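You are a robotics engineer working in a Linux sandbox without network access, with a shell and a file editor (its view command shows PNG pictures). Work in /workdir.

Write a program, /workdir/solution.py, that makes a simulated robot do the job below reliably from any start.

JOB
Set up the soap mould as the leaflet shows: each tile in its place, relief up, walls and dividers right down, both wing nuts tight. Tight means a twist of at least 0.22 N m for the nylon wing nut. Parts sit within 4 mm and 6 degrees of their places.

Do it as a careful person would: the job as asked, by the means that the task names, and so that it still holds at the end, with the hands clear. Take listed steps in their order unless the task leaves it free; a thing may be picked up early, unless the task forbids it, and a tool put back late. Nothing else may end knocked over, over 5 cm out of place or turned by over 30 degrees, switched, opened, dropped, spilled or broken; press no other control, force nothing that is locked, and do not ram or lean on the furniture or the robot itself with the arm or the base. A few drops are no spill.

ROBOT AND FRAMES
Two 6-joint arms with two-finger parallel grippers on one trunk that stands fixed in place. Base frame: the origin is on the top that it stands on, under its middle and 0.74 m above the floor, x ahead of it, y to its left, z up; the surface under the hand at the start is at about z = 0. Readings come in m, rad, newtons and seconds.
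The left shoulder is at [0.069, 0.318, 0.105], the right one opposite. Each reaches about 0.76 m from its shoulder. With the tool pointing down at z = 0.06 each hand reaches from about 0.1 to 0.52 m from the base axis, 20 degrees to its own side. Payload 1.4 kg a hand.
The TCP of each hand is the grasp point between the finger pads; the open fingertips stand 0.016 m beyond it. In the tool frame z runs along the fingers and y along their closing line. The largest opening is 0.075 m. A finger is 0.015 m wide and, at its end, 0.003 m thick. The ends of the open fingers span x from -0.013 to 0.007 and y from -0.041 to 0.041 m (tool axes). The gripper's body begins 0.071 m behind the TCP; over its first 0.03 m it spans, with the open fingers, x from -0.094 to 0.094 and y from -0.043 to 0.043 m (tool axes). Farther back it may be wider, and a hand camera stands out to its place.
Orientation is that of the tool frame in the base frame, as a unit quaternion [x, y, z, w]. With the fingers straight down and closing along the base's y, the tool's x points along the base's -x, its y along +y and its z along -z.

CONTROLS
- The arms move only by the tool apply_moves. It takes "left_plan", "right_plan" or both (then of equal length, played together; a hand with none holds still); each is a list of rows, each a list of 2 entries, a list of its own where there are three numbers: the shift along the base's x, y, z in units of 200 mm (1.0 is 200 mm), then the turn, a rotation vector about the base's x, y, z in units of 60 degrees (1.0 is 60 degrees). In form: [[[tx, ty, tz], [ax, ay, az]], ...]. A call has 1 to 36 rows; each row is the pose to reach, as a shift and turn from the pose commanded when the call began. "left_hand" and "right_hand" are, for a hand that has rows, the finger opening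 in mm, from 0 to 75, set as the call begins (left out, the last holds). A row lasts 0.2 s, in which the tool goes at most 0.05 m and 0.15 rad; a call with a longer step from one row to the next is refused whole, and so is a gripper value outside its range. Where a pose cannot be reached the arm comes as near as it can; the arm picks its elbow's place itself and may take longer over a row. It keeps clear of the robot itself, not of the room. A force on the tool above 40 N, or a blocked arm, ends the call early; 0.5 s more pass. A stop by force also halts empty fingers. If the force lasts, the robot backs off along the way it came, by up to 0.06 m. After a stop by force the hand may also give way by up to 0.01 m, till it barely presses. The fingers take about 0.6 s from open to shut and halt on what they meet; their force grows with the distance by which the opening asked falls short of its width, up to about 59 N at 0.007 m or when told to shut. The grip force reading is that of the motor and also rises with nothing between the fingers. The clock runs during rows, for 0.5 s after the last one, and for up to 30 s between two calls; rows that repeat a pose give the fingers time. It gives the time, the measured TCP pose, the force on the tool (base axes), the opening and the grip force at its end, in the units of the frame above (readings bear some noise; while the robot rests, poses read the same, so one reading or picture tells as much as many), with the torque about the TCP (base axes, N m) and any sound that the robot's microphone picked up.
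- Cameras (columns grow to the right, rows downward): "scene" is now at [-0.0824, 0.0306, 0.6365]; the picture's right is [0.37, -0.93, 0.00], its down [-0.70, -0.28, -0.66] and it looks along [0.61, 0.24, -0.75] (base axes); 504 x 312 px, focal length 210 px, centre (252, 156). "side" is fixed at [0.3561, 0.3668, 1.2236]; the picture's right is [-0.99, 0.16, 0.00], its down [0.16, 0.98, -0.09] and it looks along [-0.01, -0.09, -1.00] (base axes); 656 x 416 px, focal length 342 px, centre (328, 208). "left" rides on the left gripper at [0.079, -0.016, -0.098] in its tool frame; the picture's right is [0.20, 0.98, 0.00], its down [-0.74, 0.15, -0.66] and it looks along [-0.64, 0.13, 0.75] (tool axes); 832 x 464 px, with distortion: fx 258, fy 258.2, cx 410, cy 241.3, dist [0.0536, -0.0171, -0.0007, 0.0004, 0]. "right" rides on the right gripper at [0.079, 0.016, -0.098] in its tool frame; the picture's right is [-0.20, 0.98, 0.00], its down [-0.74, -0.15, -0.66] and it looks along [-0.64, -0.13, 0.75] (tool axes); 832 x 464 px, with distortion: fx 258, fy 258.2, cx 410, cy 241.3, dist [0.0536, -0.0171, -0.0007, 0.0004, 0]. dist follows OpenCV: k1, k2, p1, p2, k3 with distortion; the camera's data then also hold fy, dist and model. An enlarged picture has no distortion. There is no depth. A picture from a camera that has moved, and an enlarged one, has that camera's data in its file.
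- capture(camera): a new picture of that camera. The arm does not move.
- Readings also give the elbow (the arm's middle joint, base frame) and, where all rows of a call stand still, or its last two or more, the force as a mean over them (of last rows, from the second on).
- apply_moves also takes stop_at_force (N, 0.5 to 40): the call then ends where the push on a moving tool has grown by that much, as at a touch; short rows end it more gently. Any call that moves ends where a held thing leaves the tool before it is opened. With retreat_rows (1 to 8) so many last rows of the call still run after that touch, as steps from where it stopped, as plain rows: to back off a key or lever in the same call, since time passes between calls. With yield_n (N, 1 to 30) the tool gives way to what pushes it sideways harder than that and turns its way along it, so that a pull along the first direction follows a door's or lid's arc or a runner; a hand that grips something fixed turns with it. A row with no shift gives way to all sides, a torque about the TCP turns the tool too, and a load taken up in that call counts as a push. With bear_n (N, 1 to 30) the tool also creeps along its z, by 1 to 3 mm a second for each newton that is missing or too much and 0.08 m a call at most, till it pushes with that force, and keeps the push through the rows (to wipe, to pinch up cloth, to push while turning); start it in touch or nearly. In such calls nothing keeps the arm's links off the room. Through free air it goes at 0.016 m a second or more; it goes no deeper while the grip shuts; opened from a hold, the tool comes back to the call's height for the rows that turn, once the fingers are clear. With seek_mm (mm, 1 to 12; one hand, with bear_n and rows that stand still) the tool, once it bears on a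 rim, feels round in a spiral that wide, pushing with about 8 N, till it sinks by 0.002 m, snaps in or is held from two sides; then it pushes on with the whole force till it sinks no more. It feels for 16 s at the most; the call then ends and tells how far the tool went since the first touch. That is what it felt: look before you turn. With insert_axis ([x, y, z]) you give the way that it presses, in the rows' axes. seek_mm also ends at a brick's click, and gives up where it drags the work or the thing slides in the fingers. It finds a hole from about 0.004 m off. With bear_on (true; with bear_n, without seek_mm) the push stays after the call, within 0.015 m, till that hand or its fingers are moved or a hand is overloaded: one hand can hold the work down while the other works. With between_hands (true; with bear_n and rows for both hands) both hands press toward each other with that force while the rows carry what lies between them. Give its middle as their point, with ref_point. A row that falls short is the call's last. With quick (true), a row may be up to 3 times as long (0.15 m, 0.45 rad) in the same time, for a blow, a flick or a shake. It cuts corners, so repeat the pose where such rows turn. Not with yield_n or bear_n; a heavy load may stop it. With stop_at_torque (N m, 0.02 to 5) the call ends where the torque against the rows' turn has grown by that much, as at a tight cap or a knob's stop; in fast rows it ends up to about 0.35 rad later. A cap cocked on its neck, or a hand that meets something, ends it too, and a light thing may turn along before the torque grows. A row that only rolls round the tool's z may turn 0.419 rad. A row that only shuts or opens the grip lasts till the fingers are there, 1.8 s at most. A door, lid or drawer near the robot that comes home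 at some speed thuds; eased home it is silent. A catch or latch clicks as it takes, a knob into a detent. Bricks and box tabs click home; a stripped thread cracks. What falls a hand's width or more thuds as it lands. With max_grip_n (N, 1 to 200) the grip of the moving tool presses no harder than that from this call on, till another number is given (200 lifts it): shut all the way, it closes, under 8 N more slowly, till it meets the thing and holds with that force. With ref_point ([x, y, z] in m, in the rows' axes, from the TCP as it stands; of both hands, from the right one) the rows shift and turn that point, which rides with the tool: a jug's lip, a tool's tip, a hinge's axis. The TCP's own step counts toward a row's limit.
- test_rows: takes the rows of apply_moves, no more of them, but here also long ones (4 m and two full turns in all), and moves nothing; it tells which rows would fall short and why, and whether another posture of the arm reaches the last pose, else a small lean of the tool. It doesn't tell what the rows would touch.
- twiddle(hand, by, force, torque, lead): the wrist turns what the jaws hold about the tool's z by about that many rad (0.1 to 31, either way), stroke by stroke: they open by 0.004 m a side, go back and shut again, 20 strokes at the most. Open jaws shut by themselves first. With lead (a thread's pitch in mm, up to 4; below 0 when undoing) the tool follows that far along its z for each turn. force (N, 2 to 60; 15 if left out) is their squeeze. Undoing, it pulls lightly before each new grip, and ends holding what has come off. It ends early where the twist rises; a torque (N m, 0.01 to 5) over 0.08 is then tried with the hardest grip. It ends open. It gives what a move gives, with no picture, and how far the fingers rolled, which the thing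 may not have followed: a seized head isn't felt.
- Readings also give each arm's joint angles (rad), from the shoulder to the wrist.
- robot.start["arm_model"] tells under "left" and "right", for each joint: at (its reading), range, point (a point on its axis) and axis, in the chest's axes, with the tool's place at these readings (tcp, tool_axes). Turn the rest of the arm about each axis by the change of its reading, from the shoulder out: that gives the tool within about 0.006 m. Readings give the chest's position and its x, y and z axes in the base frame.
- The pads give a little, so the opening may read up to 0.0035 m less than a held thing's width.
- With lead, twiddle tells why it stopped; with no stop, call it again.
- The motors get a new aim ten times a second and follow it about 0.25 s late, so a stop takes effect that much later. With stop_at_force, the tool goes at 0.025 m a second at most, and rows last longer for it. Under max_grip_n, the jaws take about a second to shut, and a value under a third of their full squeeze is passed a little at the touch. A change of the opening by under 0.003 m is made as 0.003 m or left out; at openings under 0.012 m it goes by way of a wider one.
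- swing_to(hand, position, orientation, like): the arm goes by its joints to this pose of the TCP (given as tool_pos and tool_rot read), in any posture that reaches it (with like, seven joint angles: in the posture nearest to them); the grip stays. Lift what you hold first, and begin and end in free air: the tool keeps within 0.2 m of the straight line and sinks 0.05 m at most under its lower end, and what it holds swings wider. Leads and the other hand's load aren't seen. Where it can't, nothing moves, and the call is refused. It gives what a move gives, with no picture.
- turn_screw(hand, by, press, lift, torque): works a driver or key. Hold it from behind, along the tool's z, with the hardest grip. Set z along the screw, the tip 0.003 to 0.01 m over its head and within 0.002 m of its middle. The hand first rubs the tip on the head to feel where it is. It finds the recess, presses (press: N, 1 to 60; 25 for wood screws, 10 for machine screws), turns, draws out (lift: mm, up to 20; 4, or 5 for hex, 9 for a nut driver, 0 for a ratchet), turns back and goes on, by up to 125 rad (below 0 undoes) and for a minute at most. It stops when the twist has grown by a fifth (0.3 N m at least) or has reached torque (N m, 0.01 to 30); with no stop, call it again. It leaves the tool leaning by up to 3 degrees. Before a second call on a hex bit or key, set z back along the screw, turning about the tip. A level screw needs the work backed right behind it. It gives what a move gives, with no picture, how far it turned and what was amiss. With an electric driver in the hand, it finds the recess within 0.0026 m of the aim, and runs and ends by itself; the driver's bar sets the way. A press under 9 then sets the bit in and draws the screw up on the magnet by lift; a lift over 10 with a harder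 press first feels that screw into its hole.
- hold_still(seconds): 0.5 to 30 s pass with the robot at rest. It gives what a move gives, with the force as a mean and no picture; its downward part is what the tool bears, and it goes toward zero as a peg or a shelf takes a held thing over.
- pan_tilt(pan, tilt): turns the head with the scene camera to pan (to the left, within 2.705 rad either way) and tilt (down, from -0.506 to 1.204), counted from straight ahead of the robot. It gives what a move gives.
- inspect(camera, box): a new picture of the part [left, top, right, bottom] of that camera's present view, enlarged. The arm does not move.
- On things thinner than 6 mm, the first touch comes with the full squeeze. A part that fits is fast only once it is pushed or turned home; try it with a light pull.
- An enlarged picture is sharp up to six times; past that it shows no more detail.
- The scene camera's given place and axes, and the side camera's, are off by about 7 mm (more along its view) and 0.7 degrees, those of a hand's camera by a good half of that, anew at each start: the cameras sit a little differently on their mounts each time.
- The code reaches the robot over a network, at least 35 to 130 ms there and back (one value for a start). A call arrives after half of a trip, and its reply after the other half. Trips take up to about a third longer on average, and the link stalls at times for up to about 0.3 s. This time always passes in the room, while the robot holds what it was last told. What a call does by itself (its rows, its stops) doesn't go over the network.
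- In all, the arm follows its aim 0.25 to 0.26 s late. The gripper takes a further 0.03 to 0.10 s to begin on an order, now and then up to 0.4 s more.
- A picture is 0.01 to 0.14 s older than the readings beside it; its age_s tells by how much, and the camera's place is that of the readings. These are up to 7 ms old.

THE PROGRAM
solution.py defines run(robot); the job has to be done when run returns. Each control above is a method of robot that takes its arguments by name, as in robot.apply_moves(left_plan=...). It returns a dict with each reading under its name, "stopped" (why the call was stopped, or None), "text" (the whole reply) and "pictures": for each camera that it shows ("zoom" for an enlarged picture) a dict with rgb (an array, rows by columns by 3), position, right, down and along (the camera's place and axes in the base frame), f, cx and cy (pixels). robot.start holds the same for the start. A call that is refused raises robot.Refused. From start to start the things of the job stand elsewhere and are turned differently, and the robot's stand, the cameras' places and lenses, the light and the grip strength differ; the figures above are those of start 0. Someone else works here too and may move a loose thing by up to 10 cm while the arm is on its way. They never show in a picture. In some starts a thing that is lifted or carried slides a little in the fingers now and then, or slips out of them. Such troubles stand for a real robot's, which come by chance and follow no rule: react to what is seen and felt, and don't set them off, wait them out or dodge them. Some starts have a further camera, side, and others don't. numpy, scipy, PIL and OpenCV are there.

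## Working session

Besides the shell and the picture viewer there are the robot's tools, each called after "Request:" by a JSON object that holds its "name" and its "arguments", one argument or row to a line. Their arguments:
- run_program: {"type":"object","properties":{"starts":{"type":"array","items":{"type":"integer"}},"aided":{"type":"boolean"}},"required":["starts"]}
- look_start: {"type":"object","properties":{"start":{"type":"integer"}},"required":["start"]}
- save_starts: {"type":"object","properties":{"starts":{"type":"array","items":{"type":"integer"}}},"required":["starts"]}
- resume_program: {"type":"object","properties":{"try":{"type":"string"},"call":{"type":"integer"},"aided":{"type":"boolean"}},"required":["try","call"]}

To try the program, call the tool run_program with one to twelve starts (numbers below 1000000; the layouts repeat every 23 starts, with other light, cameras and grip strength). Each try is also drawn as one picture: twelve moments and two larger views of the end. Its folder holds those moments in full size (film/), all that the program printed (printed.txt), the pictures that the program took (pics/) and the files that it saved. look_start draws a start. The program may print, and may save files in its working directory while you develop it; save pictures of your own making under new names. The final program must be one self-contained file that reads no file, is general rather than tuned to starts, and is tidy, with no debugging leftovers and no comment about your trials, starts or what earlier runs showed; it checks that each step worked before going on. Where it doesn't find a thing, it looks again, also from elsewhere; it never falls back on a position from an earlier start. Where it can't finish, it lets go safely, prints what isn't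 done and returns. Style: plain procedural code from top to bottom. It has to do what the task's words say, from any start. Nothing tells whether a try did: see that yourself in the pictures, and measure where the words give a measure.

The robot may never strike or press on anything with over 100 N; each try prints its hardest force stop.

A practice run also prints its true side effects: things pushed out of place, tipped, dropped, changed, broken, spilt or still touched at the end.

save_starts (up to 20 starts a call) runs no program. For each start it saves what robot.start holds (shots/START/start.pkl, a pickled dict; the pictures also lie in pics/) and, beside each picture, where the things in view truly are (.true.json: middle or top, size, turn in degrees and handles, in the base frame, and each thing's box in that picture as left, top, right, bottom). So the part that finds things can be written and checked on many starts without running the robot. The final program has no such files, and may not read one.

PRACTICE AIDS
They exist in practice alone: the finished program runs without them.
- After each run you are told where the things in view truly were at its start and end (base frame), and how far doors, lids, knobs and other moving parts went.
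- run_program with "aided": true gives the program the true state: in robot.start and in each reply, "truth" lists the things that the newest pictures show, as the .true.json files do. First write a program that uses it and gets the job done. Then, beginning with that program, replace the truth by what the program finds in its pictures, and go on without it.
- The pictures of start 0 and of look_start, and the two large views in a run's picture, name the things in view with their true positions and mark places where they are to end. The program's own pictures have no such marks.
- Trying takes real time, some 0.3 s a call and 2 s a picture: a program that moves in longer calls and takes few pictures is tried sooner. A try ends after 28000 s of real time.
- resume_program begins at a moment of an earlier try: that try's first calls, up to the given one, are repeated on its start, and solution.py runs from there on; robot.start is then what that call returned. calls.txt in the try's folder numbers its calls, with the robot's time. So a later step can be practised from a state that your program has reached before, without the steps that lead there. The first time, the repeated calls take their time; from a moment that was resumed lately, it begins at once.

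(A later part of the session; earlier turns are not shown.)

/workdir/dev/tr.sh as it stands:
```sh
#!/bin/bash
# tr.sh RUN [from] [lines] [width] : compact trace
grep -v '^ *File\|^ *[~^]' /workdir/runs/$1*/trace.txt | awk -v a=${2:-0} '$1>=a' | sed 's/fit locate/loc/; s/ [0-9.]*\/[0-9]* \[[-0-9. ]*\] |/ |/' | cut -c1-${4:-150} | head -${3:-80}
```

Request:
{"name": "run_program", "arguments": {
  "starts": [50,51,52,54,55,56,57,60]
}}

```text
start 50: the simulator could not run this start; take another

start 51: the program did not end by itself; ended at 193 s after 74 calls; force stops 0; side effects: none; picture: runs/034_start51/film.png
truly, at the start (base frame, m): mould base middle [0.339, 0.239, 0.047], turned -88.0 degrees; flower tile middle [0.48, 0.088, 0.007], turned 0.0 degrees; sun tile middle [0.53, -0.058, 0.007], turned -11.0 degrees; leaf tile middle [0.3, -0.191, 0.007], turned -31.0 degrees; leaf tile middle [0.515, 0.02, 0.007], turned 0.0 degrees; sun tile middle [0.401, 0.016, 0.007], turned 19.0 degrees; flower tile middle [0.508, -0.146, 0.007], turned 16.0 degrees; long divider middle [0.425, 0.521, 0.03], turned 2.0 degrees; side wall middle [0.424, 0.437, 0.025], turned 0.0 degrees; end block middle [0.303, -0.062, 0.025], turned 142.0 degrees; short divider middle [0.354, 0.567, 0.03], turned 2.0 degrees; clamp cleat middle [0.32, 0.657, 0.012], turned -97.0 degrees; side wall middle [0.38, 0.47, 0.025], turned 0.0 degrees; end block middle [0.521, -0.281, 0.025], turned -135.0 degrees; short divider middle [0.494, 0.571, 0.03], turned 2.0 degrees; clamp cleat middle [0.495, 0.63, 0.012], turned -90.0 degrees
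truly, at the end (base frame, m): mould base middle [0.339, 0.239, 0.047], turned -88.0 degrees; flower tile middle [0.48, 0.088, 0.007], turned 0.0 degrees; sun tile middle [0.53, -0.058, 0.007], turned -11.0 degrees; leaf tile middle [0.3, -0.191, 0.007], turned -31.0 degrees; leaf tile middle [0.515, 0.02, 0.007], turned 0.0 degrees; sun tile middle [0.401, 0.016, 0.007], turned 19.0 degrees; flower tile middle [0.508, -0.146, 0.007], turned 16.0 degrees; long divider middle [0.425, 0.521, 0.03], turned 2.0 degrees; side wall middle [0.424, 0.437, 0.025], turned 0.0 degrees; end block middle [0.303, -0.062, 0.025], turned 142.0 degrees; short divider middle [0.354, 0.567, 0.03], turned 2.0 degrees; clamp cleat middle [0.32, 0.657, 0.012], turned -97.0 degrees; side wall middle [0.38, 0.47, 0.025], turned 0.0 degrees; end block middle [0.521, -0.281, 0.025], turned -135.0 degrees; short divider middle [0.494, 0.571, 0.03], turned 2.0 degrees; clamp cleat middle [0.495, 0.63, 0.012], turned -90.0 degrees

start 52: the program ran to its end; ended at 695 s after 344 calls; force stops 0; side effects: none; picture: runs/034_start52/film.png
truly, at the start (base frame, m): mould base middle [0.253, -0.042, 0.047], turned -11.0 degrees; flower tile middle [0.274, -0.223, 0.007], turned -180.0 degrees; sun tile middle [0.554, -0.277, 0.007], turned 138.0 degrees; leaf tile middle [0.381, -0.351, 0.007], turned 76.0 degrees; leaf tile middle [0.476, -0.175, 0.007], turned 84.0 degrees; sun tile middle [0.386, -0.255, 0.007], turned 21.0 degrees; flower tile middle [0.534, -0.396, 0.007], turned 98.0 degrees; long divider middle [0.342, 0.311, 0.03], turned 0.0 degrees; side wall middle [0.393, 0.159, 0.025], turned -17.0 degrees; end block middle [0.337, -0.472, 0.025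], turned 166.0 degrees; short divider middle [0.272, 0.359, 0.03], turned 0.0 degrees; clamp cleat middle [0.372, 0.502, 0.012], turned -37.0 degrees; side wall middle [0.342, 0.252, 0.025], turned 4.0 degrees; end block middle [0.23, -0.33, 0.025], turned 66.0 degrees; short divider middle [0.412, 0.359, 0.03], turned 0.0 degrees; clamp cleat middle [0.517, 0.422, 0.012], turned -7.0 degrees
truly, at the end (base frame, m): mould base middle [0.253, -0.042, 0.047], turned -12.0 degrees; flower tile middle [0.176, -0.053, 0.025], turned 168.0 degrees; sun tile middle [0.247, -0.068, 0.025], turned 169.0 degrees; leaf tile middle [0.187, -0.002, 0.025], turned -11.0 degrees; leaf tile middle [0.319, -0.083, 0.025], turned -12.0 degrees; sun tile middle [0.259, -0.016, 0.025], turned -12.0 degrees; flower tile middle [0.33, -0.031, 0.025], turned 168.0 degrees; long divider middle [0.342, 0.312, 0.03], turned 0.0 degrees; side wall middle [0.265, 0.015, 0.043], turned -12.0 degrees; end block middle [0.337, -0.472, 0.025], turned 166.0 degrees; short divider middle [0.272, 0.36, 0.03], turned 0.0 degrees; clamp cleat middle [0.372, 0.502, 0.012], turned -37.0 degrees; side wall middle [0.34, 0.267, 0.007], turned 1.0 degrees; end block middle [0.23, -0.33, 0.025], turned 66.0 degrees; short divider middle [0.412, 0.359, 0.03], turned 0.0 degrees; clamp cleat middle [0.517, 0.422, 0.012], turned -7.0 degrees
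the flower is not where it was seen
the wall slipped out of the fingers
no way is found to take the next part
no way is found to take the next part
no way is found to take the next part
("no way is found to take the next part")
<run_path>.Setback: no way is found to take the next part

start 54: the program ran to its end; ended at 1305 s after 672 calls; force stops 0; side effects: none; picture: runs/034_start54/film.png
truly, at the start (base frame, m): mould base middle [0.27, -0.026, 0.047], turned 169.0 degrees; flower tile middle [0.5, -0.128, 0.007], turned 20.0 degrees; sun tile middle [0.433, -0.261, 0.007], turned 100.0 degrees; leaf tile middle [0.384, -0.486, 0.007], turned -8.0 degrees; leaf tile middle [0.515, -0.28, 0.007], turned 0.0 degrees; sun tile middle [0.46, -0.363, 0.007], turned 11.0 degrees; flower tile middle [0.539, -0.45, 0.007], turned 36.0 degrees; long divider middle [0.343, 0.234, 0.03], turned 0.0 degrees; side wall middle [0.373, 0.119, 0.025], turned -4.0 degrees; end block middle [0.329, -0.354, 0.025], turned 173.0 degrees; short divider middle [0.273, 0.283, 0.03], turned 0.0 degrees; clamp cleat middle [0.294, 0.44, 0.012], turned 166.0 degrees; side wall middle [0.291, 0.17, 0.025], turned -5.0 degrees; end block middle [0.202, -0.335, 0.025], turned 124.0 degrees; short divider middle [0.413, 0.282, 0.03], turned 0.0 degrees; clamp cleat middle [0.445, 0.416, 0.012], turned -156.0 degrees
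truly, at the end (base frame, m): mould base middle [0.27, -0.025, 0.047], turned 169.0 degrees; flower tile middle [0.347, -0.014, 0.025], turned -12.0 degrees; sun tile middle [0.275, 0.001, 0.025], turned -12.0 degrees; leaf tile middle [0.204, 0.016, 0.025], turned -12.0 degrees; leaf tile middle [0.336, -0.065, 0.025], turned -12.0 degrees; sun tile middle [0.265, -0.05, 0.025], turned -12.0 degrees; flower tile middle [0.194, -0.036, 0.025], turned -12.0 degrees; long divider middle [0.27, -0.025, 0.043], turned -12.0 degrees; side wall middle [0.282, 0.031, 0.043], turned -12.0 degrees; end block middle [0.15, -0.001, 0.043], turned 168.0 degrees; short divider middle [0.235, -0.019, 0.043], turned -102.0 degrees; clamp cleat middle [0.39, -0.05, 0.07], turned -12.0 degrees; side wall middle [0.258, -0.082, 0.043], turned 168.0 degrees; end block middle [0.39, -0.05, 0.043], turned -12.0 degrees; short divider middle [0.305, -0.033, 0.043], turned -102.0 degrees; clamp cleat middle [0.15, -0.001, 0.07], turned -10.0 degrees
the leaf is not where it was seen
the cleat is not where it was seen
no way is found to take the next part
no way is found to take the next part
no way is found to take the next part
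no way is found to take the next part
("no way is found to take the next part")
<run_path>.Setback: no way is found to take the next part

start 55: the program ran to its end; ended at 1334 s after 728 calls; force stops 0; side effects: none; picture: runs/034_start55/film.png
truly, at the start (base frame, m): mould base middle [0.267, 0.027, 0.047], turned 55.0 degrees; flower tile middle [0.415, -0.18, 0.007], turned 0.0 degrees; sun tile middle [0.501, -0.266, 0.007], turned 3.0 degrees; leaf tile middle [0.279, -0.217, 0.007], turned 39.0 degrees; leaf tile middle [0.521, -0.185, 0.007], turned -7.0 degrees; sun tile middle [0.383, -0.262, 0.007], turned 38.0 degrees; flower tile middle [0.496, -0.356, 0.007], turned -37.0 degrees; long divider middle [0.353, 0.323, 0.03], turned 7.0 degrees; side wall middle [0.335, 0.231, 0.025], turned 1.0 degrees; end block middle [0.231, -0.383, 0.025], turned 45.0 degrees; short divider middle [0.278, 0.362, 0.03], turned 7.0 degrees; clamp cleat middle [0.232, 0.495, 0.012], turned -139.0 degrees; side wall middle [0.38, 0.27, 0.025], turned 0.0 degrees; end block middle [0.438, -0.539, 0.025], turned 154.0 degrees; short divider middle [0.417, 0.38, 0.03], turned 7.0 degrees; clamp cleat middle [0.469, 0.478, 0.012], turned -125.0 degrees
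truly, at the end (base frame, m): mould base middle [0.267, 0.028, 0.047], turned 55.0 degrees; flower tile middle [0.246, -0.047, 0.025], turned 55.0 degrees; sun tile middle [0.245, 0.043, 0.025], turned 55.0 degrees; leaf tile middle [0.203, -0.017, 0.025], turned -125.0 degrees; leaf tile middle [0.331, 0.072, 0.025], turned 54.0 degrees; sun tile middle [0.288, 0.012, 0.025], turned 55.0 degrees; flower tile middle [0.287, 0.103, 0.025], turned 55.0 degrees; long divider middle [0.266, 0.027, 0.043], turned 54.0 degrees; side wall middle [0.314, -0.006, 0.043], turned -125.0 degrees; end block middle [0.195, -0.072, 0.043], turned -125.0 degrees; short divider middle [0.288, 0.056, 0.043], turned -35.0 degrees; clamp cleat middle [0.338, 0.128, 0.07], turned -125.0 degrees; side wall middle [0.218, 0.062, 0.043], turned 55.0 degrees; end block middle [0.339, 0.128, 0.043], turned 55.0 degrees; short divider middle [0.245, -0.002, 0.043], turned -35.0 degrees; clamp cleat middle [0.195, -0.073, 0.07], turned -125.0 degrees
the leaf is not where it was seen
the cleat slipped out of the fingers

start 56: the program ran to its end; ended at 1281 s after 712 calls; force stops 0; side effects: none; picture: runs/034_start56/film.png
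truly, at the start (base frame, m): mould base middle [0.273, 0.107, 0.047], turned -48.0 degrees; flower tile middle [0.38, -0.132, 0.007], turned -134.0 degrees; sun tile middle [0.533, -0.169, 0.007], turned -3.0 degrees; leaf tile middle [0.443, -0.289, 0.007], turned 149.0 degrees; leaf tile middle [0.491, -0.072, 0.007], turned 29.0 degrees; sun tile middle [0.299, -0.257, 0.007], turned -14.0 degrees; flower tile middle [0.561, -0.287, 0.007], turned -88.0 degrees; long divider middle [0.356, 0.416, 0.03], turned 6.0 degrees; side wall middle [0.406, 0.318, 0.025], turned -3.0 degrees; end block middle [0.195, -0.123, 0.025], turned 119.0 degrees; short divider middle [0.282, 0.457, 0.03], turned 6.0 degrees; clamp cleat middle [0.098, 0.494, 0.012], turned 129.0 degrees; side wall middle [0.367, 0.361, 0.025], turned 2.0 degrees; end block middle [0.24, -0.381, 0.025], turned 146.0 degrees; short divider middle [0.421, 0.471, 0.03], turned 6.0 degrees; clamp cleat middle [0.454, 0.574, 0.012], turned -96.0 degrees
truly, at the end (base frame, m): mould base middle [0.273, 0.106, 0.047], turned -48.0 degrees; flower tile middle [0.204, 0.143, 0.025], turned 132.0 degrees; sun tile middle [0.293, 0.124, 0.025], turned 132.0 degrees; leaf tile middle [0.302, 0.034, 0.025], turned -48.0 degrees; leaf tile middle [0.244, 0.178, 0.025], turned 131.0 degrees; sun tile middle [0.253, 0.088, 0.025], turned -48.0 degrees; flower tile middle [0.341, 0.069, 0.025], turned -49.0 degrees; long divider middle [0.273, 0.106, 0.043], turned -48.0 degrees; side wall middle [0.317, 0.145, 0.043], turned -48.0 degrees; end block middle [0.192, 0.198, 0.043], turned 131.0 degrees; short divider middle [0.25, 0.133, 0.043], turned -138.0 degrees; clamp cleat middle [0.192, 0.198, 0.07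], turned 131.0 degrees; side wall middle [0.229, 0.067, 0.043], turned 132.0 degrees; end block middle [0.355, 0.014, 0.043], turned -48.0 degrees; short divider middle [0.298, 0.078, 0.043], turned 42.0 degrees; clamp cleat middle [0.354, 0.014, 0.07], turned -49.0 degrees
the sun slipped out of the fingers
the wing nut is not seen on its stud
the wing nut is not seen on its stud
the wing nut is not seen on its stud
the wing nut is not seen on its stud
ck("the wing nut is not seen on its stud")
<run_path>.Setback: the wing nut is not seen on its stud

start 57: the program ran to its end; ended at 686 s after 361 calls; force stops 0; side effects: mould side1 is still touched; picture: runs/034_start57/film.png
truly, at the start (base frame, m): mould base middle [0.337, 0.031, 0.047], turned 68.0 degrees; flower tile middle [0.301, -0.223, 0.007], turned -26.0 degrees; sun tile middle [0.69, -0.255, 0.007], turned 13.0 degrees; leaf tile middle [0.42, -0.379, 0.007], turned 134.0 degrees; leaf tile middle [0.515, -0.202, 0.007], turned 175.0 degrees; sun tile middle [0.418, -0.252, 0.007], turned 8.0 degrees; flower tile middle [0.525, -0.423, 0.007], turned -174.0 degrees; long divider middle [0.429, 0.342, 0.03], turned 20.0 degrees; side wall middle [0.347, 0.226, 0.025], turned -1.0 degrees; end block middle [0.238, -0.374, 0.025], turned 86.0 degrees; short divider middle [0.347, 0.364, 0.03], turned 20.0 degrees; clamp cleat middle [0.187, 0.414, 0.012], turned 180.0 degrees; side wall middle [0.38, 0.27, 0.025], turned 0.0 degrees; end block middle [0.416, -0.532, 0.025], turned 92.0 degrees; short divider middle [0.479, 0.411, 0.03], turned 20.0 degrees; clamp cleat middle [0.463, 0.501, 0.012], turned -82.0 degrees
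truly, at the end (base frame, m): mould base middle [0.336, 0.031, 0.047], turned 68.0 degrees; flower tile middle [0.333, -0.047, 0.025], turned 68.0 degrees; sun tile middle [0.361, 0.021, 0.025], turned 68.0 degrees; leaf tile middle [0.284, -0.027, 0.025], turned -112.0 degrees; leaf tile middle [0.388, 0.089, 0.025], turned -112.0 degrees; sun tile middle [0.312, 0.041, 0.025], turned 67.0 degrees; flower tile middle [0.339, 0.108, 0.025], turned -112.0 degrees; long divider middle [0.429, 0.342, 0.03], turned 20.0 degrees; side wall middle [0.377, 0.015, 0.039], turned -112.0 degrees; end block middle [0.238, -0.374, 0.025], turned 86.0 degrees; short divider middle [0.347, 0.364, 0.03], turned 20.0 degrees; clamp cleat middle [0.187, 0.414, 0.012], turned 180.0 degrees; side wall middle [0.283, 0.054, 0.071], turned 68.0 degrees; end block middle [0.416, -0.532, 0.025], turned 92.0 degrees; short divider middle [0.479, 0.411, 0.03], turned 20.0 degrees; clamp cleat middle [0.463, 0.501, 0.012], turned -82.0 degrees
the flower slipped out of the fingers
the wall or the mould is not where it should be
the wall or the mould is not where it should be
the wall or the mould is not where it should be
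the wall or the mould is not where it should be
uld is not where it should be")
<run_path>.Setback: the wall or the mould is not where it should be

start 60: the program ran to its end; ended at 737 s after 394 calls; force stops 0; side effects: none; picture: runs/034_start60/film.png
truly, at the start (base frame, m): mould base middle [0.311, 0.025, 0.047], turned -99.0 degrees; flower tile middle [0.463, -0.116, 0.007], turned 0.0 degrees; sun tile middle [0.514, -0.316, 0.007], turned 137.0 degrees; leaf tile middle [0.303, -0.35, 0.007], turned 6.0 degrees; leaf tile middle [0.503, -0.188, 0.007], turned 10.0 degrees; sun tile middle [0.382, -0.291, 0.007], turned 82.0 degrees; flower tile middle [0.485, -0.416, 0.007], turned 61.0 degrees; long divider middle [0.329, 0.331, 0.03], turned 10.0 degrees; side wall middle [0.335, 0.226, 0.025], turned -5.0 degrees; end block middle [0.313, -0.518, 0.025], turned -180.0 degrees; short divider middle [0.252, 0.367, 0.03], turned 10.0 degrees; clamp cleat middle [0.241, 0.529, 0.012], turned -38.0 degrees; side wall middle [0.38, 0.27, 0.025], turned 0.0 degrees; end block middle [0.197, -0.315, 0.025], turned 90.0 degrees; short divider middle [0.39, 0.39, 0.03], turned 10.0 degrees; clamp cleat middle [0.477, 0.507, 0.012], turned -47.0 degrees
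truly, at the end (base frame, m): mould base middle [0.311, 0.025, 0.047], turned -99.0 degrees; flower tile middle [0.296, 0.101, 0.025], turned 81.0 degrees; sun tile middle [0.337, 0.021, 0.025], turned -100.0 degrees; leaf tile middle [0.273, -0.042, 0.025], turned 81.0 degrees; leaf tile middle [0.349, 0.093, 0.025], turned 81.0 degrees; sun tile middle [0.285, 0.029, 0.025], turned 81.0 degrees; flower tile middle [0.326, -0.051, 0.025], turned -99.0 degrees; long divider middle [0.329, 0.331, 0.03], turned 10.0 degrees; side wall middle [0.253, 0.034, 0.043], turned 81.0 degrees; end block middle [0.364, -0.517, 0.015], turned 177.0 degrees; short divider middle [0.252, 0.367, 0.03], turned 10.0 degrees; clamp cleat middle [0.241, 0.529, 0.012], turned -38.0 degrees; side wall middle [0.369, 0.015, 0.043], turned -99.0 degrees; end block middle [0.292, -0.095, 0.043], turned -99.0 degrees; short divider middle [0.39, 0.39, 0.03], turned 10.0 degrees; clamp cleat middle [0.477, 0.507, 0.012], turned -47.0 degrees
the block slipped out of the fingers
no way is found to take the next part
no way is found to take the next part
no way is found to take the next part
("no way is found to take the next part")
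<run_path>.Setback: no way is found to take the next part
```

```bash
cd /workdir; ls runs | tail -12; ls runs/034_start51 runs/034_start50 2>&1 | head -40; cat runs/034_start51/printed.txt | tail; tail -5 runs/034_start51/trace.txt | cut -c1-200; tail -5 runs/034_start51/calls.txt | cut -c1-200; free -m; df -h /workdir | tail -1
```

```text
030_start25
031_start25
032_start25
033_start25
034_start50
034_start51
034_start52
034_start54
034_start55
034_start56
034_start57
034_start60
runs/034_start50:
fit_0031_fingertips_seen.jpg
fit_0034_landmark_view.jpg
fit_0036_landmark_view.jpg
fit_0038_landmark_view.jpg
fit_0040_landmark_view.jpg
fit_0042_landmark_view.jpg
fit_0044_landmark_view.jpg
pics
printed.txt
solution.py
trace.txt

runs/034_start51:
calls.txt
film
film.png
fit_0031_fingertips_seen.jpg
fit_0034_landmark_view.jpg
fit_0036_landmark_view.jpg
fit_0038_landmark_view.jpg
fit_0040_landmark_view.jpg
fit_0042_landmark_view.jpg
fit_0045_landmark_view.jpg
fit_0047_landmark_view.jpg
fit_0049_landmark_view.jpg
fit_0051_landmark_view.jpg
fit_0055_fingertips_seen.jpg
fit_0058_landmark_view.jpg
fit_0060_landmark_view.jpg
fit_0062_landmark_view.jpg
fit_0064_landmark_view.jpg
fit_0066_landmark_view.jpg
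fit_0068_landmark_view.jpg
fit_0070_landmark_view.jpg
fit_0072_landmark_view.jpg
fit_0074_landmark_view.jpg
pics
printed.txt
solution.py
74 solve_calibration right [1.8 3.2 2.1 1.9 1.2 2.5 2.2 2.6 1.4] dq[0.5 0.7 0.3 -2.3 2.5 1.8] stand[-2.9 4.4 2.8 0.3 -1. 0.2] mount[4.9 -2.5 3.3 0.3 0.2 0. ]
74 solve_calibration left [1.2 4. 1.1 2.2 1.2 1.1 1.8 0.6 1.8] dq[-0.5 0.8 0.6 2.4 -1.2 0.4] stand[18. 5.7 -2.7 0.3 -1. -0.2] mount[2.5 0.3 -1.2 -0.2 -0.2 0. ]
74 solve_calibration right [1.8 3.1 2. 1.2 1.7 2.5 2.2 2. 1.5] dq[0.5 0.8 0.4 -2.5 2.5 1.7] stand[-3.6 3.8 4.9 0.2 -0.9 0.2] mount[5. -2.5 3.3 0.3 0.2 0. ]
74 solve_calibration head [0.3 0.2 0.3 0.2] dq[0. 0. 0. 0. 0. 0.] stand[2.6 4. 0.9 -0.1 0. 0. ] mount[0.7 -2. -2. -0.4 0.4 -0.3]
74 ==== next_move t=192 real=832 placed=0
70 183.0 s inspect
71 185.3 s apply_moves
72 185.4 s inspect
73 192.2 s apply_moves
74 192.5 s inspect
               total        used        free      shared  buff/cache   available
Mem:            3987         299        3777          13          68        3687
Swap:              0           0           0
/dev/vda        252G  2.9G   79G   4% /
```

```bash
cd /workdir; for s in 52 54 55 56 57 60; do echo == $s; grep -n '!!!!\|^[0-9]* end' runs/034_start$s/trace.txt | cut -c1-160; done
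```

```text
== 52
109:162 !!!! the flower is not where it was seen
144:226 !!!! the wall slipped out of the fingers
168:294 !!!! no way is found to take the next part
173:320 !!!! no way is found to take the next part
178:344 !!!! no way is found to take the next part
194:344 end real=1392
== 54
71:97 !!!! the leaf is not where it was seen
289:468 !!!! the cleat is not where it was seen
419:640 !!!! no way is found to take the next part
424:652 !!!! no way is found to take the next part
429:662 !!!! no way is found to take the next part
434:672 !!!! no way is found to take the next part
450:672 end real=2001
== 55
58:76 !!!! the leaf is not where it was seen
308:489 !!!! the cleat slipped out of the fingers
489:728 end real=1907
== 56
112:178 !!!! the sun slipped out of the fingers
367:631 !!!! the wing nut is not seen on its stud
374:658 !!!! the wing nut is not seen on its stud
381:685 !!!! the wing nut is not seen on its stud
388:712 !!!! the wing nut is not seen on its stud
403:712 end real=1891
== 57
100:149 !!!! the flower slipped out of the fingers
169:298 !!!! the wall or the mould is not where it should be
183:329 !!!! the wall or the mould is not where it should be
190:345 !!!! the wall or the mould is not where it should be
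197:361 !!!! the wall or the mould is not where it should be
210:361 end real=1439
== 60
172:292 !!!! the block slipped out of the fingers
196:344 !!!! no way is found to take the next part
201:370 !!!! no way is found to take the next part
206:394 !!!! no way is found to take the next part
222:394 end real=1431
```

```bash
cd /workdir; dev/tr.sh 034_start52 205 40 170; echo; dev/tr.sh 034_start60 280 16 170
```

```text
207 loc x2 right | sun 2 0.96/150 [-3. 0. -2.5 0.3 -0.8 -0.3]
207 misfit sun [1.6 31.6] [-1.4 -0.1 30.8 -1. 0.7 0.4]
210 line_up [-0.6 0. -1.9 -0.2 0. 0. ] F[0 -1 0] lag[-1 -1 -2]
212 lower [0.2 -0.1 1.6 -0.2 -0.4 0. ] z 35.0 F[1 0 5] lag[-2 -1 -7]
212 misfit sun [0.4 0. ] [-0.3 0.1 -0.3 0.2 0.4 0. ]
214 set_jaws right 50.0 -> 50.4 0.0 at [214.4 -68.9 35.6] F[1 -1 0] lag[0 1 0]
217 loc x1 right | sun 2 0.96/140 [0.3 0.5 0. -0.3 0.1 0.1]
217 misfit sun [0.7 0.2] [0.3 0.5 0. -0.3 0.1 0.1]
217 ==== next_move t=482 real=1189 placed=6
217 plan_move wall 1 left g123 seat 1 cost 1.0 hops 1
220 fit sight x1 left | wall 1 0.94/217 [0.1 -0.2 0. 0. 0. -0.2]
222 line_up [0.7 0.2 -0.2 0.3 0.2 0.1] F[-1 0 1] lag[-1 0 -4]
224 set_jaws left 0.0 -> 13.6 58.5 at [332. 247.2 41. ] F[2 -1 3] lag[-1 1 -4]
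226 STOPPED apply_moves stopped in row 3 (left hand): the held thing left the tool; the commanded pose is now the measured one
226 !!!! the wall slipped out of the fingers
238 fit find_mould x1 base | sun 2 0.72/134 [-0.1 1.2 0.1 -0.1 0. 0.2]
251 survey 4 views wall 1:0.90[382 155 0] wall 2:0.95[329 239 7] block 1:0.93[217 -334 0] block 2:0.79[324 -476 0] long divider 1:0.95[330 307 5] short divider 1:0.94[401
251 ==== next_move t=541 real=1244 placed=6
251 plan_move wall 1 left g123 seat 1 cost 1.0 hops 1
254 fit sight x1 left | wall 1 0.85/218 [0.2 -0.1 0. 0. 0. -0.1]
256 line_up [0.1 -0.2 -2.1 0.1 0.2 0.5] F[1 1 1] lag[0 0 -3]
259 set_jaws left 0.0 -> 13.6 57.9 at [381.7 155.1 39.9] F[0 0 2] lag[-1 0 -5]
265 loc x1 left | wall 1 0.70/285 [-2.8 0. 0.4 0.1 -1.2 -0.2]
265 misfit wall [4. 27.4] [3.3 -1. 25.8 0.4 -0.6 -0.5]
268 line_up [0.4 -0.4 0.3 -0.1 -0.1 0.2] F[2 -2 0] lag[-1 0 5]
270 lower [-2. 0.5 5.6 -0.4 0.5 0.3] z 61.8 F[1 0 4] lag[2 -1 -4]
273 loc x1 left | wall 1 0.82/256 [0.6 0.1 0.1 -0.3 0.7 0. ]
273 misfit wall [4. 5.5] [-3.9 -0.7 2.8 -0.5 1.1 0. ]
274 scrub z 58.5 F[-2 0 1] lag[-2 1 -2]
277 lower [1.3 -2.2 0.7 -0.9 -0.4 -0.4] z 57.0 F[0 -2 3] lag[-4 4 -7]
280 loc x1 left | wall 1 0.87/199 [0. 0.1 -0.1 -0.1 0. 0. ]
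280 misfit wall [3.9 1.1] [2.7 -2.3 -0.7 -0.8 -0.7 -0.2]
288 lower [0.7 1.4 0.6 0. -0.2 0. ] z 57.0 F[1 -1 1] lag[-1 1 0]
290 set_jaws left 30.6 -> 30.4 0.0 at [254. 12. 57.1] F[0 0 0] lag[0 0 1]
294 loc x1 left | wall 1 0.77/292 [-0.8 0.6 0. -0.1 0.1 -0.2]
294 misfit wall [1.5 0.4] [0.8 -0.6 0. 0.1 -0.1 -0.2]
294 ==== next_move t=604 real=1305 placed=7
294 plan_move None
294 !!!! no way is found to take the next part
307 fit find_mould x1 base | wall 1 0.43/465 [-0.1 -1. 0.4 -0.1 -0.1 -1.1]

281 loc x1 left | wall 2 0.82/404 [-0.2 0.2 -0.5 0.2 -0.1 0.1]
281 misfit wall [0.4 -0.2] [-0.2 0.2 -0.5 0.2 -0.1 0.1]
281 ==== next_move t=538 real=1265 placed=8
281 plan_move block 2 right g22 seat 1 cost 1.2 hops 1
284 fit sight x1 right | block 2 0.97/231 [0. 0. 0. -0.1 0. 0. ]
287 line_up [-0.3 -1.6 -1.3 -0.1 0.4 -0.4] F[-1 0 1] lag[-1 1 -3]
290 set_jaws right 0.0 -> 29.8 56.0 at [302.5 -515.9 38.3] F[0 0 2] lag[-1 1 -3]
292 STOPPED apply_moves stopped in row 4 (right hand): the held thing left the tool; the commanded pose is now the measured one
292 !!!! the block slipped out of the fingers
304 fit find_mould x1 base | wall 2 0.95/379 [-0.1 -0.3 0.1 0. 0. -0.1]
317 survey 4 views block 1:0.90[191 -315 0] block 2:0.90[381 -519 15] long divider 1:0.86[326 331 5] short divider 1:0.87[249 368 5] short divider 2:0.84[387 391 5] cleat
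317 ==== next_move t=601 real=1313 placed=8
317 plan_move block 1 right g542 seat 1 cost 2.8 hops 1
319 fit sight x1 right | block 1 0.97/220 [-0.1 -0.1 0. 0. 0. -0.2]
321 line_up [0.6 -0.8 1.7 0.2 -0.3 0. ] F[1 0 0] lag[-2 -1 -2]
323 set_jaws right 0.0 -> 29.8 55.9 at [193.1 -316. 47.3] F[0 0 2] lag[-1 -1 -2]
```

```bash
cd /workdir; dev/tr.sh 034_start57 138 12 170; echo ...; dev/tr.sh 034_start57 255 45 190
```

```text
138 set_jaws right 50.0 -> 50.3 0.0 at [287.7 -28.2 41.2] F[0 0 -1] lag[1 1 0]
141 loc x1 right | leaf 1 0.99/336 [0.2 0.3 -0.1 0.3 0.2 0. ]
141 misfit leaf [0.4 0.2] [0.2 0.3 -0.1 0.3 0.2 0. ]
141 ==== next_move t=294 real=1049 placed=3
141 plan_move flower 2 right g555 seat 2 cost 2.8 hops 1
143 fit sight x1 right | flower 2 0.98/203 [-0.2 0.2 0. 0. 0. 0.1]
145 line_up [-0.5 -0.4 -1.2 0.1 0. 0.1] F[-1 -1 1] lag[-1 4 -7]
147 set_jaws right 0.0 -> 45.9 53.7 at [526.9 -422.9 21.6] F[-1 0 2] lag[-1 3 -6]
149 STOPPED apply_moves stopped in row 11 (right hand): the held thing left the tool; the commanded pose is now the measured one
149 TEXT apply_moves heard: thud
149 !!!! the flower slipped out of the fingers
161 fit find_mould x1 base | leaf 1 0.97/150 [0.3 -0.3 0.1 0. 0. 0.1]
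...
257 line_up [1.2 0. -0.1 0. -0.1 0.2] F[0 1 0] lag[-2 -4 -4]
259 set_jaws left 0.0 -> 13.7 53.9 at [346.4 225.4 41.2] F[0 1 2] lag[-1 -3 -4]
264 loc x1 left | wall 2 0.75/434 [0.5 -1.1 -0.5 1.3 0.1 -0.1]
264 misfit wall [6.8 21.9] [-6.1 -1.4 20.4 -2.3 0.5 0.6]
271 line_up [-0.2 0.9 0.6 0. -0.3 0. ] F[-1 1 -1] lag[0 -5 4]
272 lower [0.4 -0.2 9.1 -0.3 -0.6 0.2] z 66.0 F[3 -1 4] lag[-1 -4 -5]
275 loc x1 left | wall 2 0.78/376 [-0.1 0.7 0.1 -0.7 0. 0.1]
275 misfit wall [2. 8.1] [0.9 1.7 7.6 1.4 -0.1 0.1]
276 scrub z 58.6 F[0 0 0] lag[0 -6 3]
282 lower [-0.1 0. 1.1 0. -0.2 0. ] z 58.0 F[-2 0 1] lag[1 -6 -7]
285 loc x1 left | wall 2 0.89/329 [-0.2 -0.7 0.1 0.9 -0.2 -0.2]
285 misfit wall [1.1 -0.8] [0.6 -0.7 -0.9 -0.7 0. -0.1]
292 lower [3.9 -0.2 9.5 -0.5 -0.7 0.2] z 66.6 F[0 -2 3] lag[-1 -2 -9]
294 set_jaws left 32.0 -> 31.4 0.6 at [400.4 10.4 67.1] F[0 -1 1] lag[0 -1 1]
298 loc x4 left | wall 2 0.10/441 [0.1 2.4 -1. -1.5 -0.6 -4.7]
298 locate SETBACK the wall or the mould is not where it should be
298 !!!! the wall or the mould is not where it should be
311 fit find_mould x1 base | wall 2 0.34/419 [0.4 0.7 -0.4 -0.5 0. -0.3]
311 survey 2 views wall 1:0.91[382 270 0] block 1:0.86[244 -376 0] block 2:0.83[424 -533 0] long divider 1:0.93[430 341 5] short divider 1:0.94[480 411 5] short divider 2:0.94[349 364 5] cle
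311 ==== next_move t=576 real=1310 placed=7
311 plan_move wall 1 left g123 seat 0 cost 1.5 hops 1
313 fit sight x1 left | wall 1 0.89/222 [0.1 -0.1 0. 0. 0. -0.1]
315 line_up [-0.7 0.2 -2. 0.2 0.6 0. ] F[1 0 1] lag[-1 -3 -3]
317 set_jaws left 0.0 -> 13.7 53.9 at [380.8 268.8 41.3] F[-1 1 2] lag[-1 -3 -3]
322 loc x2 left | wall 1 0.78/321 [-0.2 -0.1 0.6 0.4 0. 0.1]
322 misfit wall [7.1 31.4] [7. -0.7 30.6 0.2 -0.3 0.2]
324 line_up [-0.3 0.2 2. -0.3 -0.2 0.2] F[-1 0 0] lag[-1 -4 -2]
326 lower [0.3 0.2 1.2 0. -0.2 0. ] z 59.1 F[1 1 6] lag[-2 -4 -7]
329 loc x4 left | wall 1 0.77/276 [0.7 -0.1 -0.3 0. 0.6 0.1]
329 locate SETBACK the wall or the mould is not where it should be
329 !!!! the wall or the mould is not where it should be
341 fit find_mould x1 base | wall 2 0.33/425 [0.4 0.7 -0.4 -0.4 0. -0.3]
341 survey 2 views block 1:0.86[244 -376 0] block 2:0.78[424 -533 0] long divider 1:0.93[430 342 5] short divider 1:0.94[480 411 5] short divider 2:0.94[349 364 5] cleat 1:0.91[188 413 0] cl
341 ==== next_move t=631 real=1375 placed=7
341 plan_move wall 1 left g123 seat 0 cost 1.0 hops 1
345 loc x4 left | base 0.84/392 [-3. 0. 0. -0.1 -0.1 -0.1] | wall 1 0.36/314 [-2. -0.3 0.5 0. -2.8 -0.1]
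345 locate SETBACK the wall or the mould is not where it should be
345 !!!! the wall or the mould is not where it should be
357 fit find_mould x1 base | wall 2 0.33/424 [0.5 0.7 -0.4 -0.4 0. -0.3]
357 survey 2 views block 1:0.87[244 -376 0] block 2:0.80[424 -533 0] long divider 1:0.93[430 341 5] short divider 1:0.94[349 364 5] short divider 2:0.93[480 412 5] cleat 1:0.92[188 413 0] cl
357 ==== next_move t=667 real=1422 placed=7
357 plan_move wall 1 left g123 seat 0 cost 1.0 hops 1
361 loc x4 left | base 0.85/409 [-3. 0. 0.1 -0.2 -0.1 -0.2] | wall 1 0.43/321 [-1.9 0. 0.6 -0.3 -2.8 -0.2]
361 locate SETBACK the wall or the mould is not where it should be
361 !!!! the wall or the mould is not where it should be
```

```bash
cd /workdir; python dev/m.py 1 0.9 runs/034_start57/fit_0285_locate.jpg runs/034_start57/fit_0298_locate.jpg; ls runs/034_start57/film | head -20; cat dev/m.py; cat dev/lib.py
```

```text
00_0s.png
01_27s.png
02_70s.png
03_93s.png
04_119s.png
05_177s.png
06_232s.png
07_294s.png
08_388s.png
09_457s.png
10_571s.png
11_686s.png
import sys,glob,cv2,numpy as np
# m.py cols scale files...
cols,scale=int(sys.argv[1]),float(sys.argv[2]); ims=[cv2.imread(f) for f in sys.argv[3:]]
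for im,f in zip(ims,sys.argv[3:]): cv2.putText(im,f.split('/')[-1][:-4],(5,22),0,0.7,(255,255,255),2)
h=max(i.shape[0] for i in ims);w=max(i.shape[1] for i in ims)
M=np.zeros((h*((len(ims)+cols-1)//cols),w*cols,3),np.uint8)
for k,i in enumerate(ims): M[(k//cols)*h:,(k%cols)*w:][:i.shape[0],:i.shape[1]]=i
cv2.imwrite('/workdir/dev/a.png',cv2.resize(M,None,fx=scale,fy=scale,interpolation=cv2.INTER_AREA))
import pickle,time,json,sys,glob,os
from PIL import Image
for f in sorted(glob.glob('/workdir/src/[0-9]*.py')): exec(compile(open(f).read(),f,'exec'))
np.set_printoptions(precision=2,suppress=True,linewidth=200)
NAME={'mould base':'base','side wall':'wall','end block':'block','long divider':'long divider','short divider':'short divider','clamp cleat':'cleat','sun tile':'sun','leaf tile':'leaf','flower tile':'flower'}
LAY=json.load(open('/workdir/dev/layouts.json'))
def truth_of(s): return [(NAME[t['name']],pose(rz(np.radians(t['yaw'])),t['centre'][:2]+[t['foot_top_z'][0]])) for t in LAY[str(s%23)]]
def sheet(ims,cols,out='/workdir/dev/a.png',scale=1):
    h=max(i.shape[0] for i in ims);w=max(i.shape[1] for i in ims)
    M=np.zeros((h*((len(ims)+cols-1)//cols),w*cols,3),np.uint8)
    for k,i in enumerate(ims): M[(k//cols)*h:,(k%cols)*w:][:i.shape[0],:i.shape[1]]=i
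    Image.fromarray(cv2.resize(M,None,fx=scale,fy=scale,interpolation=cv2.INTER_AREA)).save(out)
def diff(A,B): d=offset(A,B); return np.r_[d[:3]*1e3,np.degrees(d[3:])]
def stitched(q): return dict(q[0],rgb=np.vstack([np.hstack([q[0]['rgb'],q[1]['rgb']]),np.hstack([q[2]['rgb'],q[3]['rgb']])]))

def load(path):
    job=pickle.load(open(path,'rb')); seats=[s for step in STEPS for _,s in step]
    job['placed']={n:seats[i] for n,i in job['placed'].items()}; job['racks']=[(RACKS[k],T) for k,T in job['racks']]
    return job
```

View /workdir/dev/a.png

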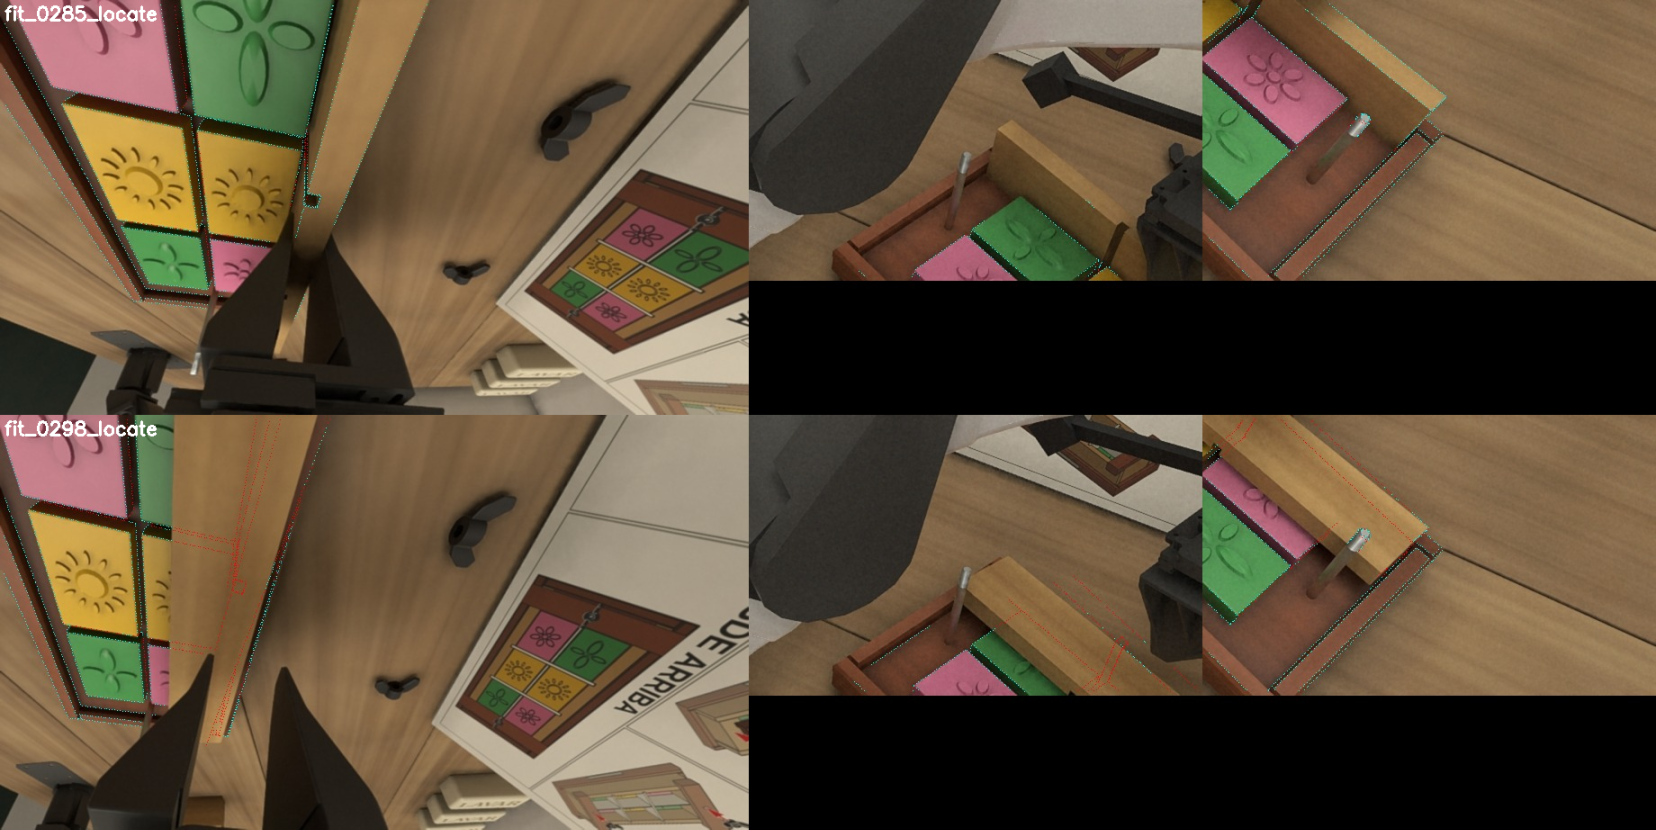

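```bash
cd /workdir; dev/tr.sh 034_start54 600 40 200; echo; dev/tr.sh 034_start56 590 30 190
```

```text
601 turn_nut False 0.06 idle 0.07 left -0.00 grip 3.0 17.9 off [0.4 0.2 1.5] F[0 -2 2] lag[0 0 1]
602 set_jaws left 56.0 -> 55.9 0.1 at [150.9 -8.5 108.5] F[1 -2 1] lag[1 0 1]
603 fit read_nut x2 left | nut 2 0.60/92 [0. -0.2 0.6 -0.7 -1.9 -0.3]
603 read_nut 4.2 yaw 32
605 turn_nut False 0.06 idle 0.06 left -0.00 grip 1.3 19.1 off [-1. -0.4 -0.2] F[0 -1 1] lag[2 1 2]
606 set_jaws left 56.0 -> 56.1 0.1 at [150.6 -7.9 106.7] F[0 -2 1] lag[1 0 3]
607 fit read_nut x2 left | nut 2 0.58/88 [0.1 -0.3 0.6 -0.4 -1.7 -0.4]
607 read_nut 3.7 yaw 34
609 turn_nut False 0.08 idle 0.07 left -0.00 grip 1.6 19.3 off [-1.3 -0.2 1.9] F[-1 -2 2] lag[2 1 0]
610 set_jaws left 56.0 -> 56.4 0.0 at [149.8 -7.9 107.6] F[0 -1 0] lag[2 0 2]
611 fit read_nut x2 left | nut 2 0.54/90 [0. -0.3 0.4 -0.8 -1.6 -0.2]
611 read_nut 3.2 yaw 35
613 turn_nut False 0.05 idle 0.06 left -0.00 grip 1.9 17.7 off [-0.8 -0.1 2.5] F[0 -1 2] lag[2 1 0]
614 set_jaws left 56.0 -> 55.7 0.1 at [150.3 -8.6 109.4] F[0 -1 1] lag[2 1 0]
615 fit read_nut x2 left | nut 2 0.58/88 [0.1 -0.2 0.5 -0.7 -1.7 -0.3]
615 read_nut 2.7 yaw 32
617 turn_nut False 0.08 idle 0.07 left -0.00 grip 1.0 18.9 off [-1.2 -0.1 0.4] F[-1 -1 0] lag[2 1 3]
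618 set_jaws left 56.0 -> 55.9 0.0 at [150.3 -8.6 107.7] F[0 -2 1] lag[2 1 2]
619 fit read_nut x2 left | nut 2 0.62/88 [0.1 -0.3 0.2 -1. -1.3 0.6]
619 read_nut 2.2 yaw 34
621 turn_nut False 0.06 idle 0.06 left -0.00 grip 1.2 19.1 off [-1.5 -0.4 0.3] F[0 -2 2] lag[2 1 2]
622 set_jaws left 56.0 -> 56.1 0.1 at [150. -8.3 106.5] F[0 -1 1] lag[2 0 3]
623 fit read_nut x2 left | nut 2 0.60/86 [0.1 -0.3 0.1 -0.9 -0.8 0.8]
623 read_nut 1.6 yaw 35
625 turn_nut False 0.08 idle 0.07 left -0.00 grip 1.1 19.3 off [-1.6 -0.6 1.2] F[1 -3 1] lag[2 2 1]
626 set_jaws left 56.0 -> 56.4 0.1 at [149.3 -9. 107. ] F[0 -2 0] lag[2 1 2]
627 fit read_nut x2 left | nut 2 0.58/90 [0. -0.3 0.6 -1.4 -1. 0.4]
627 read_nut 1.1 yaw 35
629 turn_nut False 0.05 idle 0.06 left -0.00 grip 0.9 19.3 off [-1.4 -0.4 1.8] F[0 -2 1] lag[2 1 0]
630 set_jaws left 56.0 -> 56.4 0.0 at [150.3 -8.6 107.7] F[0 -2 0] lag[1 1 2]
631 fit read_nut x2 left | nut 2 0.61/91 [0. -0.2 0.6 -1.7 -1.2 -0.3]
631 read_nut 0.8 yaw 37
633 STOPPED apply_moves stopped in row 18 (left hand): the held thing left the tool; the commanded pose is now the measured one
634 STOPPED apply_moves stopped in row 4 (left hand): the torque grew by the amount asked; the commanded pose is now the measured one
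637 turn_nut True 0.45 idle 0.06 left 0.89 grip 10.3 19.8 off [-2. -1.5 1.6] F[-1 -1 2] lag[2 2 1]
638 set_jaws left 56.0 -> 55.9 0.1 at [152. -8.8 109.1] F[0 0 -1] lag[0 3 0]
639 fit read_nut x2 left | block 2 0.45/73 [-0.5 0. -0.1 0.1 -0.4 -2.4] | nut 2 0.64/85 [0.4 -0.1 0.1 0. -2.4 0.9]
639 read_nut 0.3 yaw 94
640 ==== next_move t=1273 real=1975 placed=16
640 plan_move None

591 line_up [-0.2 -0.9 2.3 -0.4 -0.5 0. ] F[0 0 0] lag[-1 0 -1]
593 lower [0. 0.7 -2.5 0. -0.2 0. ] z 99.0 F[0 0 1] lag[-1 -1 -3]
593 misfit cleat [0.7 17.7] [0.5 -0.5 17.5 -0.1 0.1 0. ]
594 lower [-0.2 0.1 0.5 0.1 -0.2 0. ] z 86.0 F[0 0 0] lag[-1 -1 -3]
594 misfit cleat [0.3 4.8] [0.2 0. 4.5 -0.2 0. 0. ]
595 lower [0.1 0.5 4.7 0. -0.2 0. ] z 84.2 F[2 -2 5] lag[-1 -1 -8]
595 misfit cleat [0.5 2.9] [0.3 -0.4 2.7 -0.1 0.1 0. ]
597 set_jaws left 33.0 -> 33.5 0.1 at [360.6 10.4 84.7] F[1 -1 0] lag[0 0 0]
600 loc x1 left | cleat 1 0.83/362 [-0.2 0.3 -0.2 -0.1 0.1 -0.6]
600 misfit cleat [1.1 0. ] [-0.2 0.3 -0.2 -0.1 0.1 -0.6]
600 ==== next_move t=1094 real=1760 placed=15
600 plan_move nut 2 left g41 seat 0 cost 5.3 hops 1
602 fit sight x1 left | nut 2 0.49/117 [-0.6 -0.7 -0.1 3.2 -0.1 -2.1]
602 ==== next_move t=1102 real=1763 placed=15
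602 plan_move nut 1 left g89 seat 0 cost 5.4 hops 1
604 fit sight x1 left | nut 1 0.74/134 [-0.1 0. 0. 5.2 3.6 0. ]
606 line_up [0.9 0.2 -0.6 0.6 -0.4 -0.4] F[0 0 2] lag[-3 2 -3]
609 lower [0.8 -0.2 5. 0. -0.6 -0.3] z 18.5 F[-4 1 7] lag[-4 2 -16]
610 set_jaws left 0.0 -> 36.9 58.8 at [491. 241.8 17.9] F[-1 -1 7] lag[-7 4 -16]
614 loc x1 left | nut 1 0.90/95 [0.1 -0.2 2.9 1.4 -2.1 -0.9]
614 misfit nut [5. 26.9] [4.5 -1.8 26.4 -1.9 0.6 0.4]
617 line_up [-0.3 -0.5 -0.7 0. 0.2 0.1] F[1 0 1] lag[-1 0 -2]
620 lower [3.6 -3.9 7.5 -1.4 -1.3 0.1] z 116.0 F[0 1 4] lag[-7 7 -18]
622 loc x1 left | nut 1 0.82/96 [0.1 0. 0.1 0.5 0. 0.6]
622 misfit nut [7. 6.5] [-0.7 -6.7 6.2 -1.9 -0.3 -1. ]
623 scrub z 106.1 F[3 -3 0] lag[-10 8 -8]
624 lower [5.7 -5.8 -2.1 -0.7 -1.2 -0.9] z 106.5 F[4 -4 0] lag[-13 11 -5]
626 loc x1 left | nut 1 0.79/92 [0. 0. 0. 0.2 0. 0.1]
626 misfit nut [9.6 -4.4] [-0.6 -9.2 -4.7 -1.3 -0.4 -1.1]
628 set_jaws left 49.5 -> 49.9 0.0 at [361.6 14.5 106.4] F[0 1 -1] lag[-1 0 0]
```

```bash
cd /workdir; for s in 52 55 56 57 60; do grep -h -B3 -A5 'slipped out' runs/034_start$s/trace.txt | grep 'set_jaws\|STOPPED\|heard\|survey' | cut -c1-330; echo; done; grep -h 'is not where' -B2 -A3 runs/034_start5[245]/trace.txt | grep 'sight x\|plan_move' | cut -c1-150
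```

```text
224 set_jaws left 0.0 -> 13.6 58.5 at [332. 247.2 41. ] F[2 -1 3] lag[-1 1 -4]
226 STOPPED apply_moves stopped in row 3 (left hand): the held thing left the tool; the commanded pose is now the measured one
251 survey 4 views wall 1:0.90[382 155 0] wall 2:0.95[329 239 7] block 1:0.93[217 -334 0] block 2:0.79[324 -476 0] long divider 1:0.95[330 307 5] short divider 1:0.94[401 356 5] short divider 2:0.92[259 352 5] cleat 1:0.88[359 492 0] cleat 2:0.87[503 412 0] nut 1:0.83[423 41 7] nut 2:0.83[433 -30 7]

488 set_jaws left 0.0 -> 29.4 50.2 at [465.7 479.9 30.5] F[1 1 3] lag[-1 -2 -6]
489 STOPPED apply_moves stopped in row 4 (left hand): the held thing left the tool; the commanded pose is now the measured one
503 survey 2 views cleat 2:0.87[465 479 0] nut 1:0.78[503 -37 7] nut 2:0.75[482 -102 7]

177 set_jaws right 0.0 -> 46.5 59.0 at [523.6 -170.7 19.1] F[-3 0 1] lag[0 0 -4]
178 STOPPED apply_moves stopped in row 4 (right hand): the held thing left the tool; the commanded pose is now the measured one
205 survey 4 views sun 2:0.89[539 -174 0] flower 2:0.91[572 -287 0] wall 1:0.88[410 314 0] wall 2:0.88[371 357 0] block 1:0.84[204 -125 0] block 2:0.82[248 -384 0] long divider 1:0.80[363 416 5] short divider 1:0.87[289 457 5] short divider 2:0.79[429 471 5] cleat 1:0.87[462 574 0] cleat 2:0.91[106 495 0] nut 1:0.65[498 256 7] n

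147 set_jaws right 0.0 -> 45.9 53.7 at [526.9 -422.9 21.6] F[-1 0 2] lag[-1 3 -6]
149 STOPPED apply_moves stopped in row 11 (right hand): the held thing left the tool; the commanded pose is now the measured one
149 TEXT apply_moves heard: thud
161 survey 2 views leaf 2:0.91[521 -202 0] sun 2:0.83[697 -254 0] flower 2:0.94[561 -366 0] wall 1:0.88[382 270 0] wall 2:0.84[349 226 0] block 1:0.88[244 -376 0] block 2:0.81[424 -533 0] long divider 1:0.93[430 341 5] short divider 1:0.94[349 364 5] short divider 2:0.94[480 412 5] cleat 1:0.92[188 413 0] cleat 2:0.85[464 502 0]

290 set_jaws right 0.0 -> 29.8 56.0 at [302.5 -515.9 38.3] F[0 0 2] lag[-1 1 -3]
292 STOPPED apply_moves stopped in row 4 (right hand): the held thing left the tool; the commanded pose is now the measured one
317 survey 4 views block 1:0.90[191 -315 0] block 2:0.90[381 -519 15] long divider 1:0.86[326 331 5] short divider 1:0.87[249 368 5] short divider 2:0.84[387 391 5] cleat 1:0.86[475 507 0] cleat 2:0.81[239 531 0] nut 1:0.77[496 203 7] nut 2:0.76[508 38 7]

160 plan_move flower 2 right g14 seat 0 cost 3.1 hops 1
162 fit sight x3 right 0.00/189 [0. 0. 0. 0. 0. 0.] | flower 2 0.00/189 [0. 0. 0. 0. 0. 0.]
95 plan_move leaf 2 right g284 seat 0 cost 1.8 hops 1
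97 fit sight x3 right 0.17/200 [0. 0. 0. 0. 0. 0.] | leaf 2 0.18/200 [-0.2 0. 0. 0. 0. 0.1]
465 plan_move cleat 2 left g6 seat 1 cost 1.8 hops 1
468 fit sight x3 left 0.58/209 [0. 0. 0.3 0.1 0.1 0. ] | cleat 2 0.61/209 [-0.5 0. 0. 0. 0. -0.2]
74 plan_move leaf 1 right g284 seat 3 cost 1.8 hops 1
76 fit sight x3 right 0.08/215 [0. 0. 0. 0. 0. 0.] | leaf 1 0.08/215 [0. 0.6 0. 0. 0. 1.4]
```

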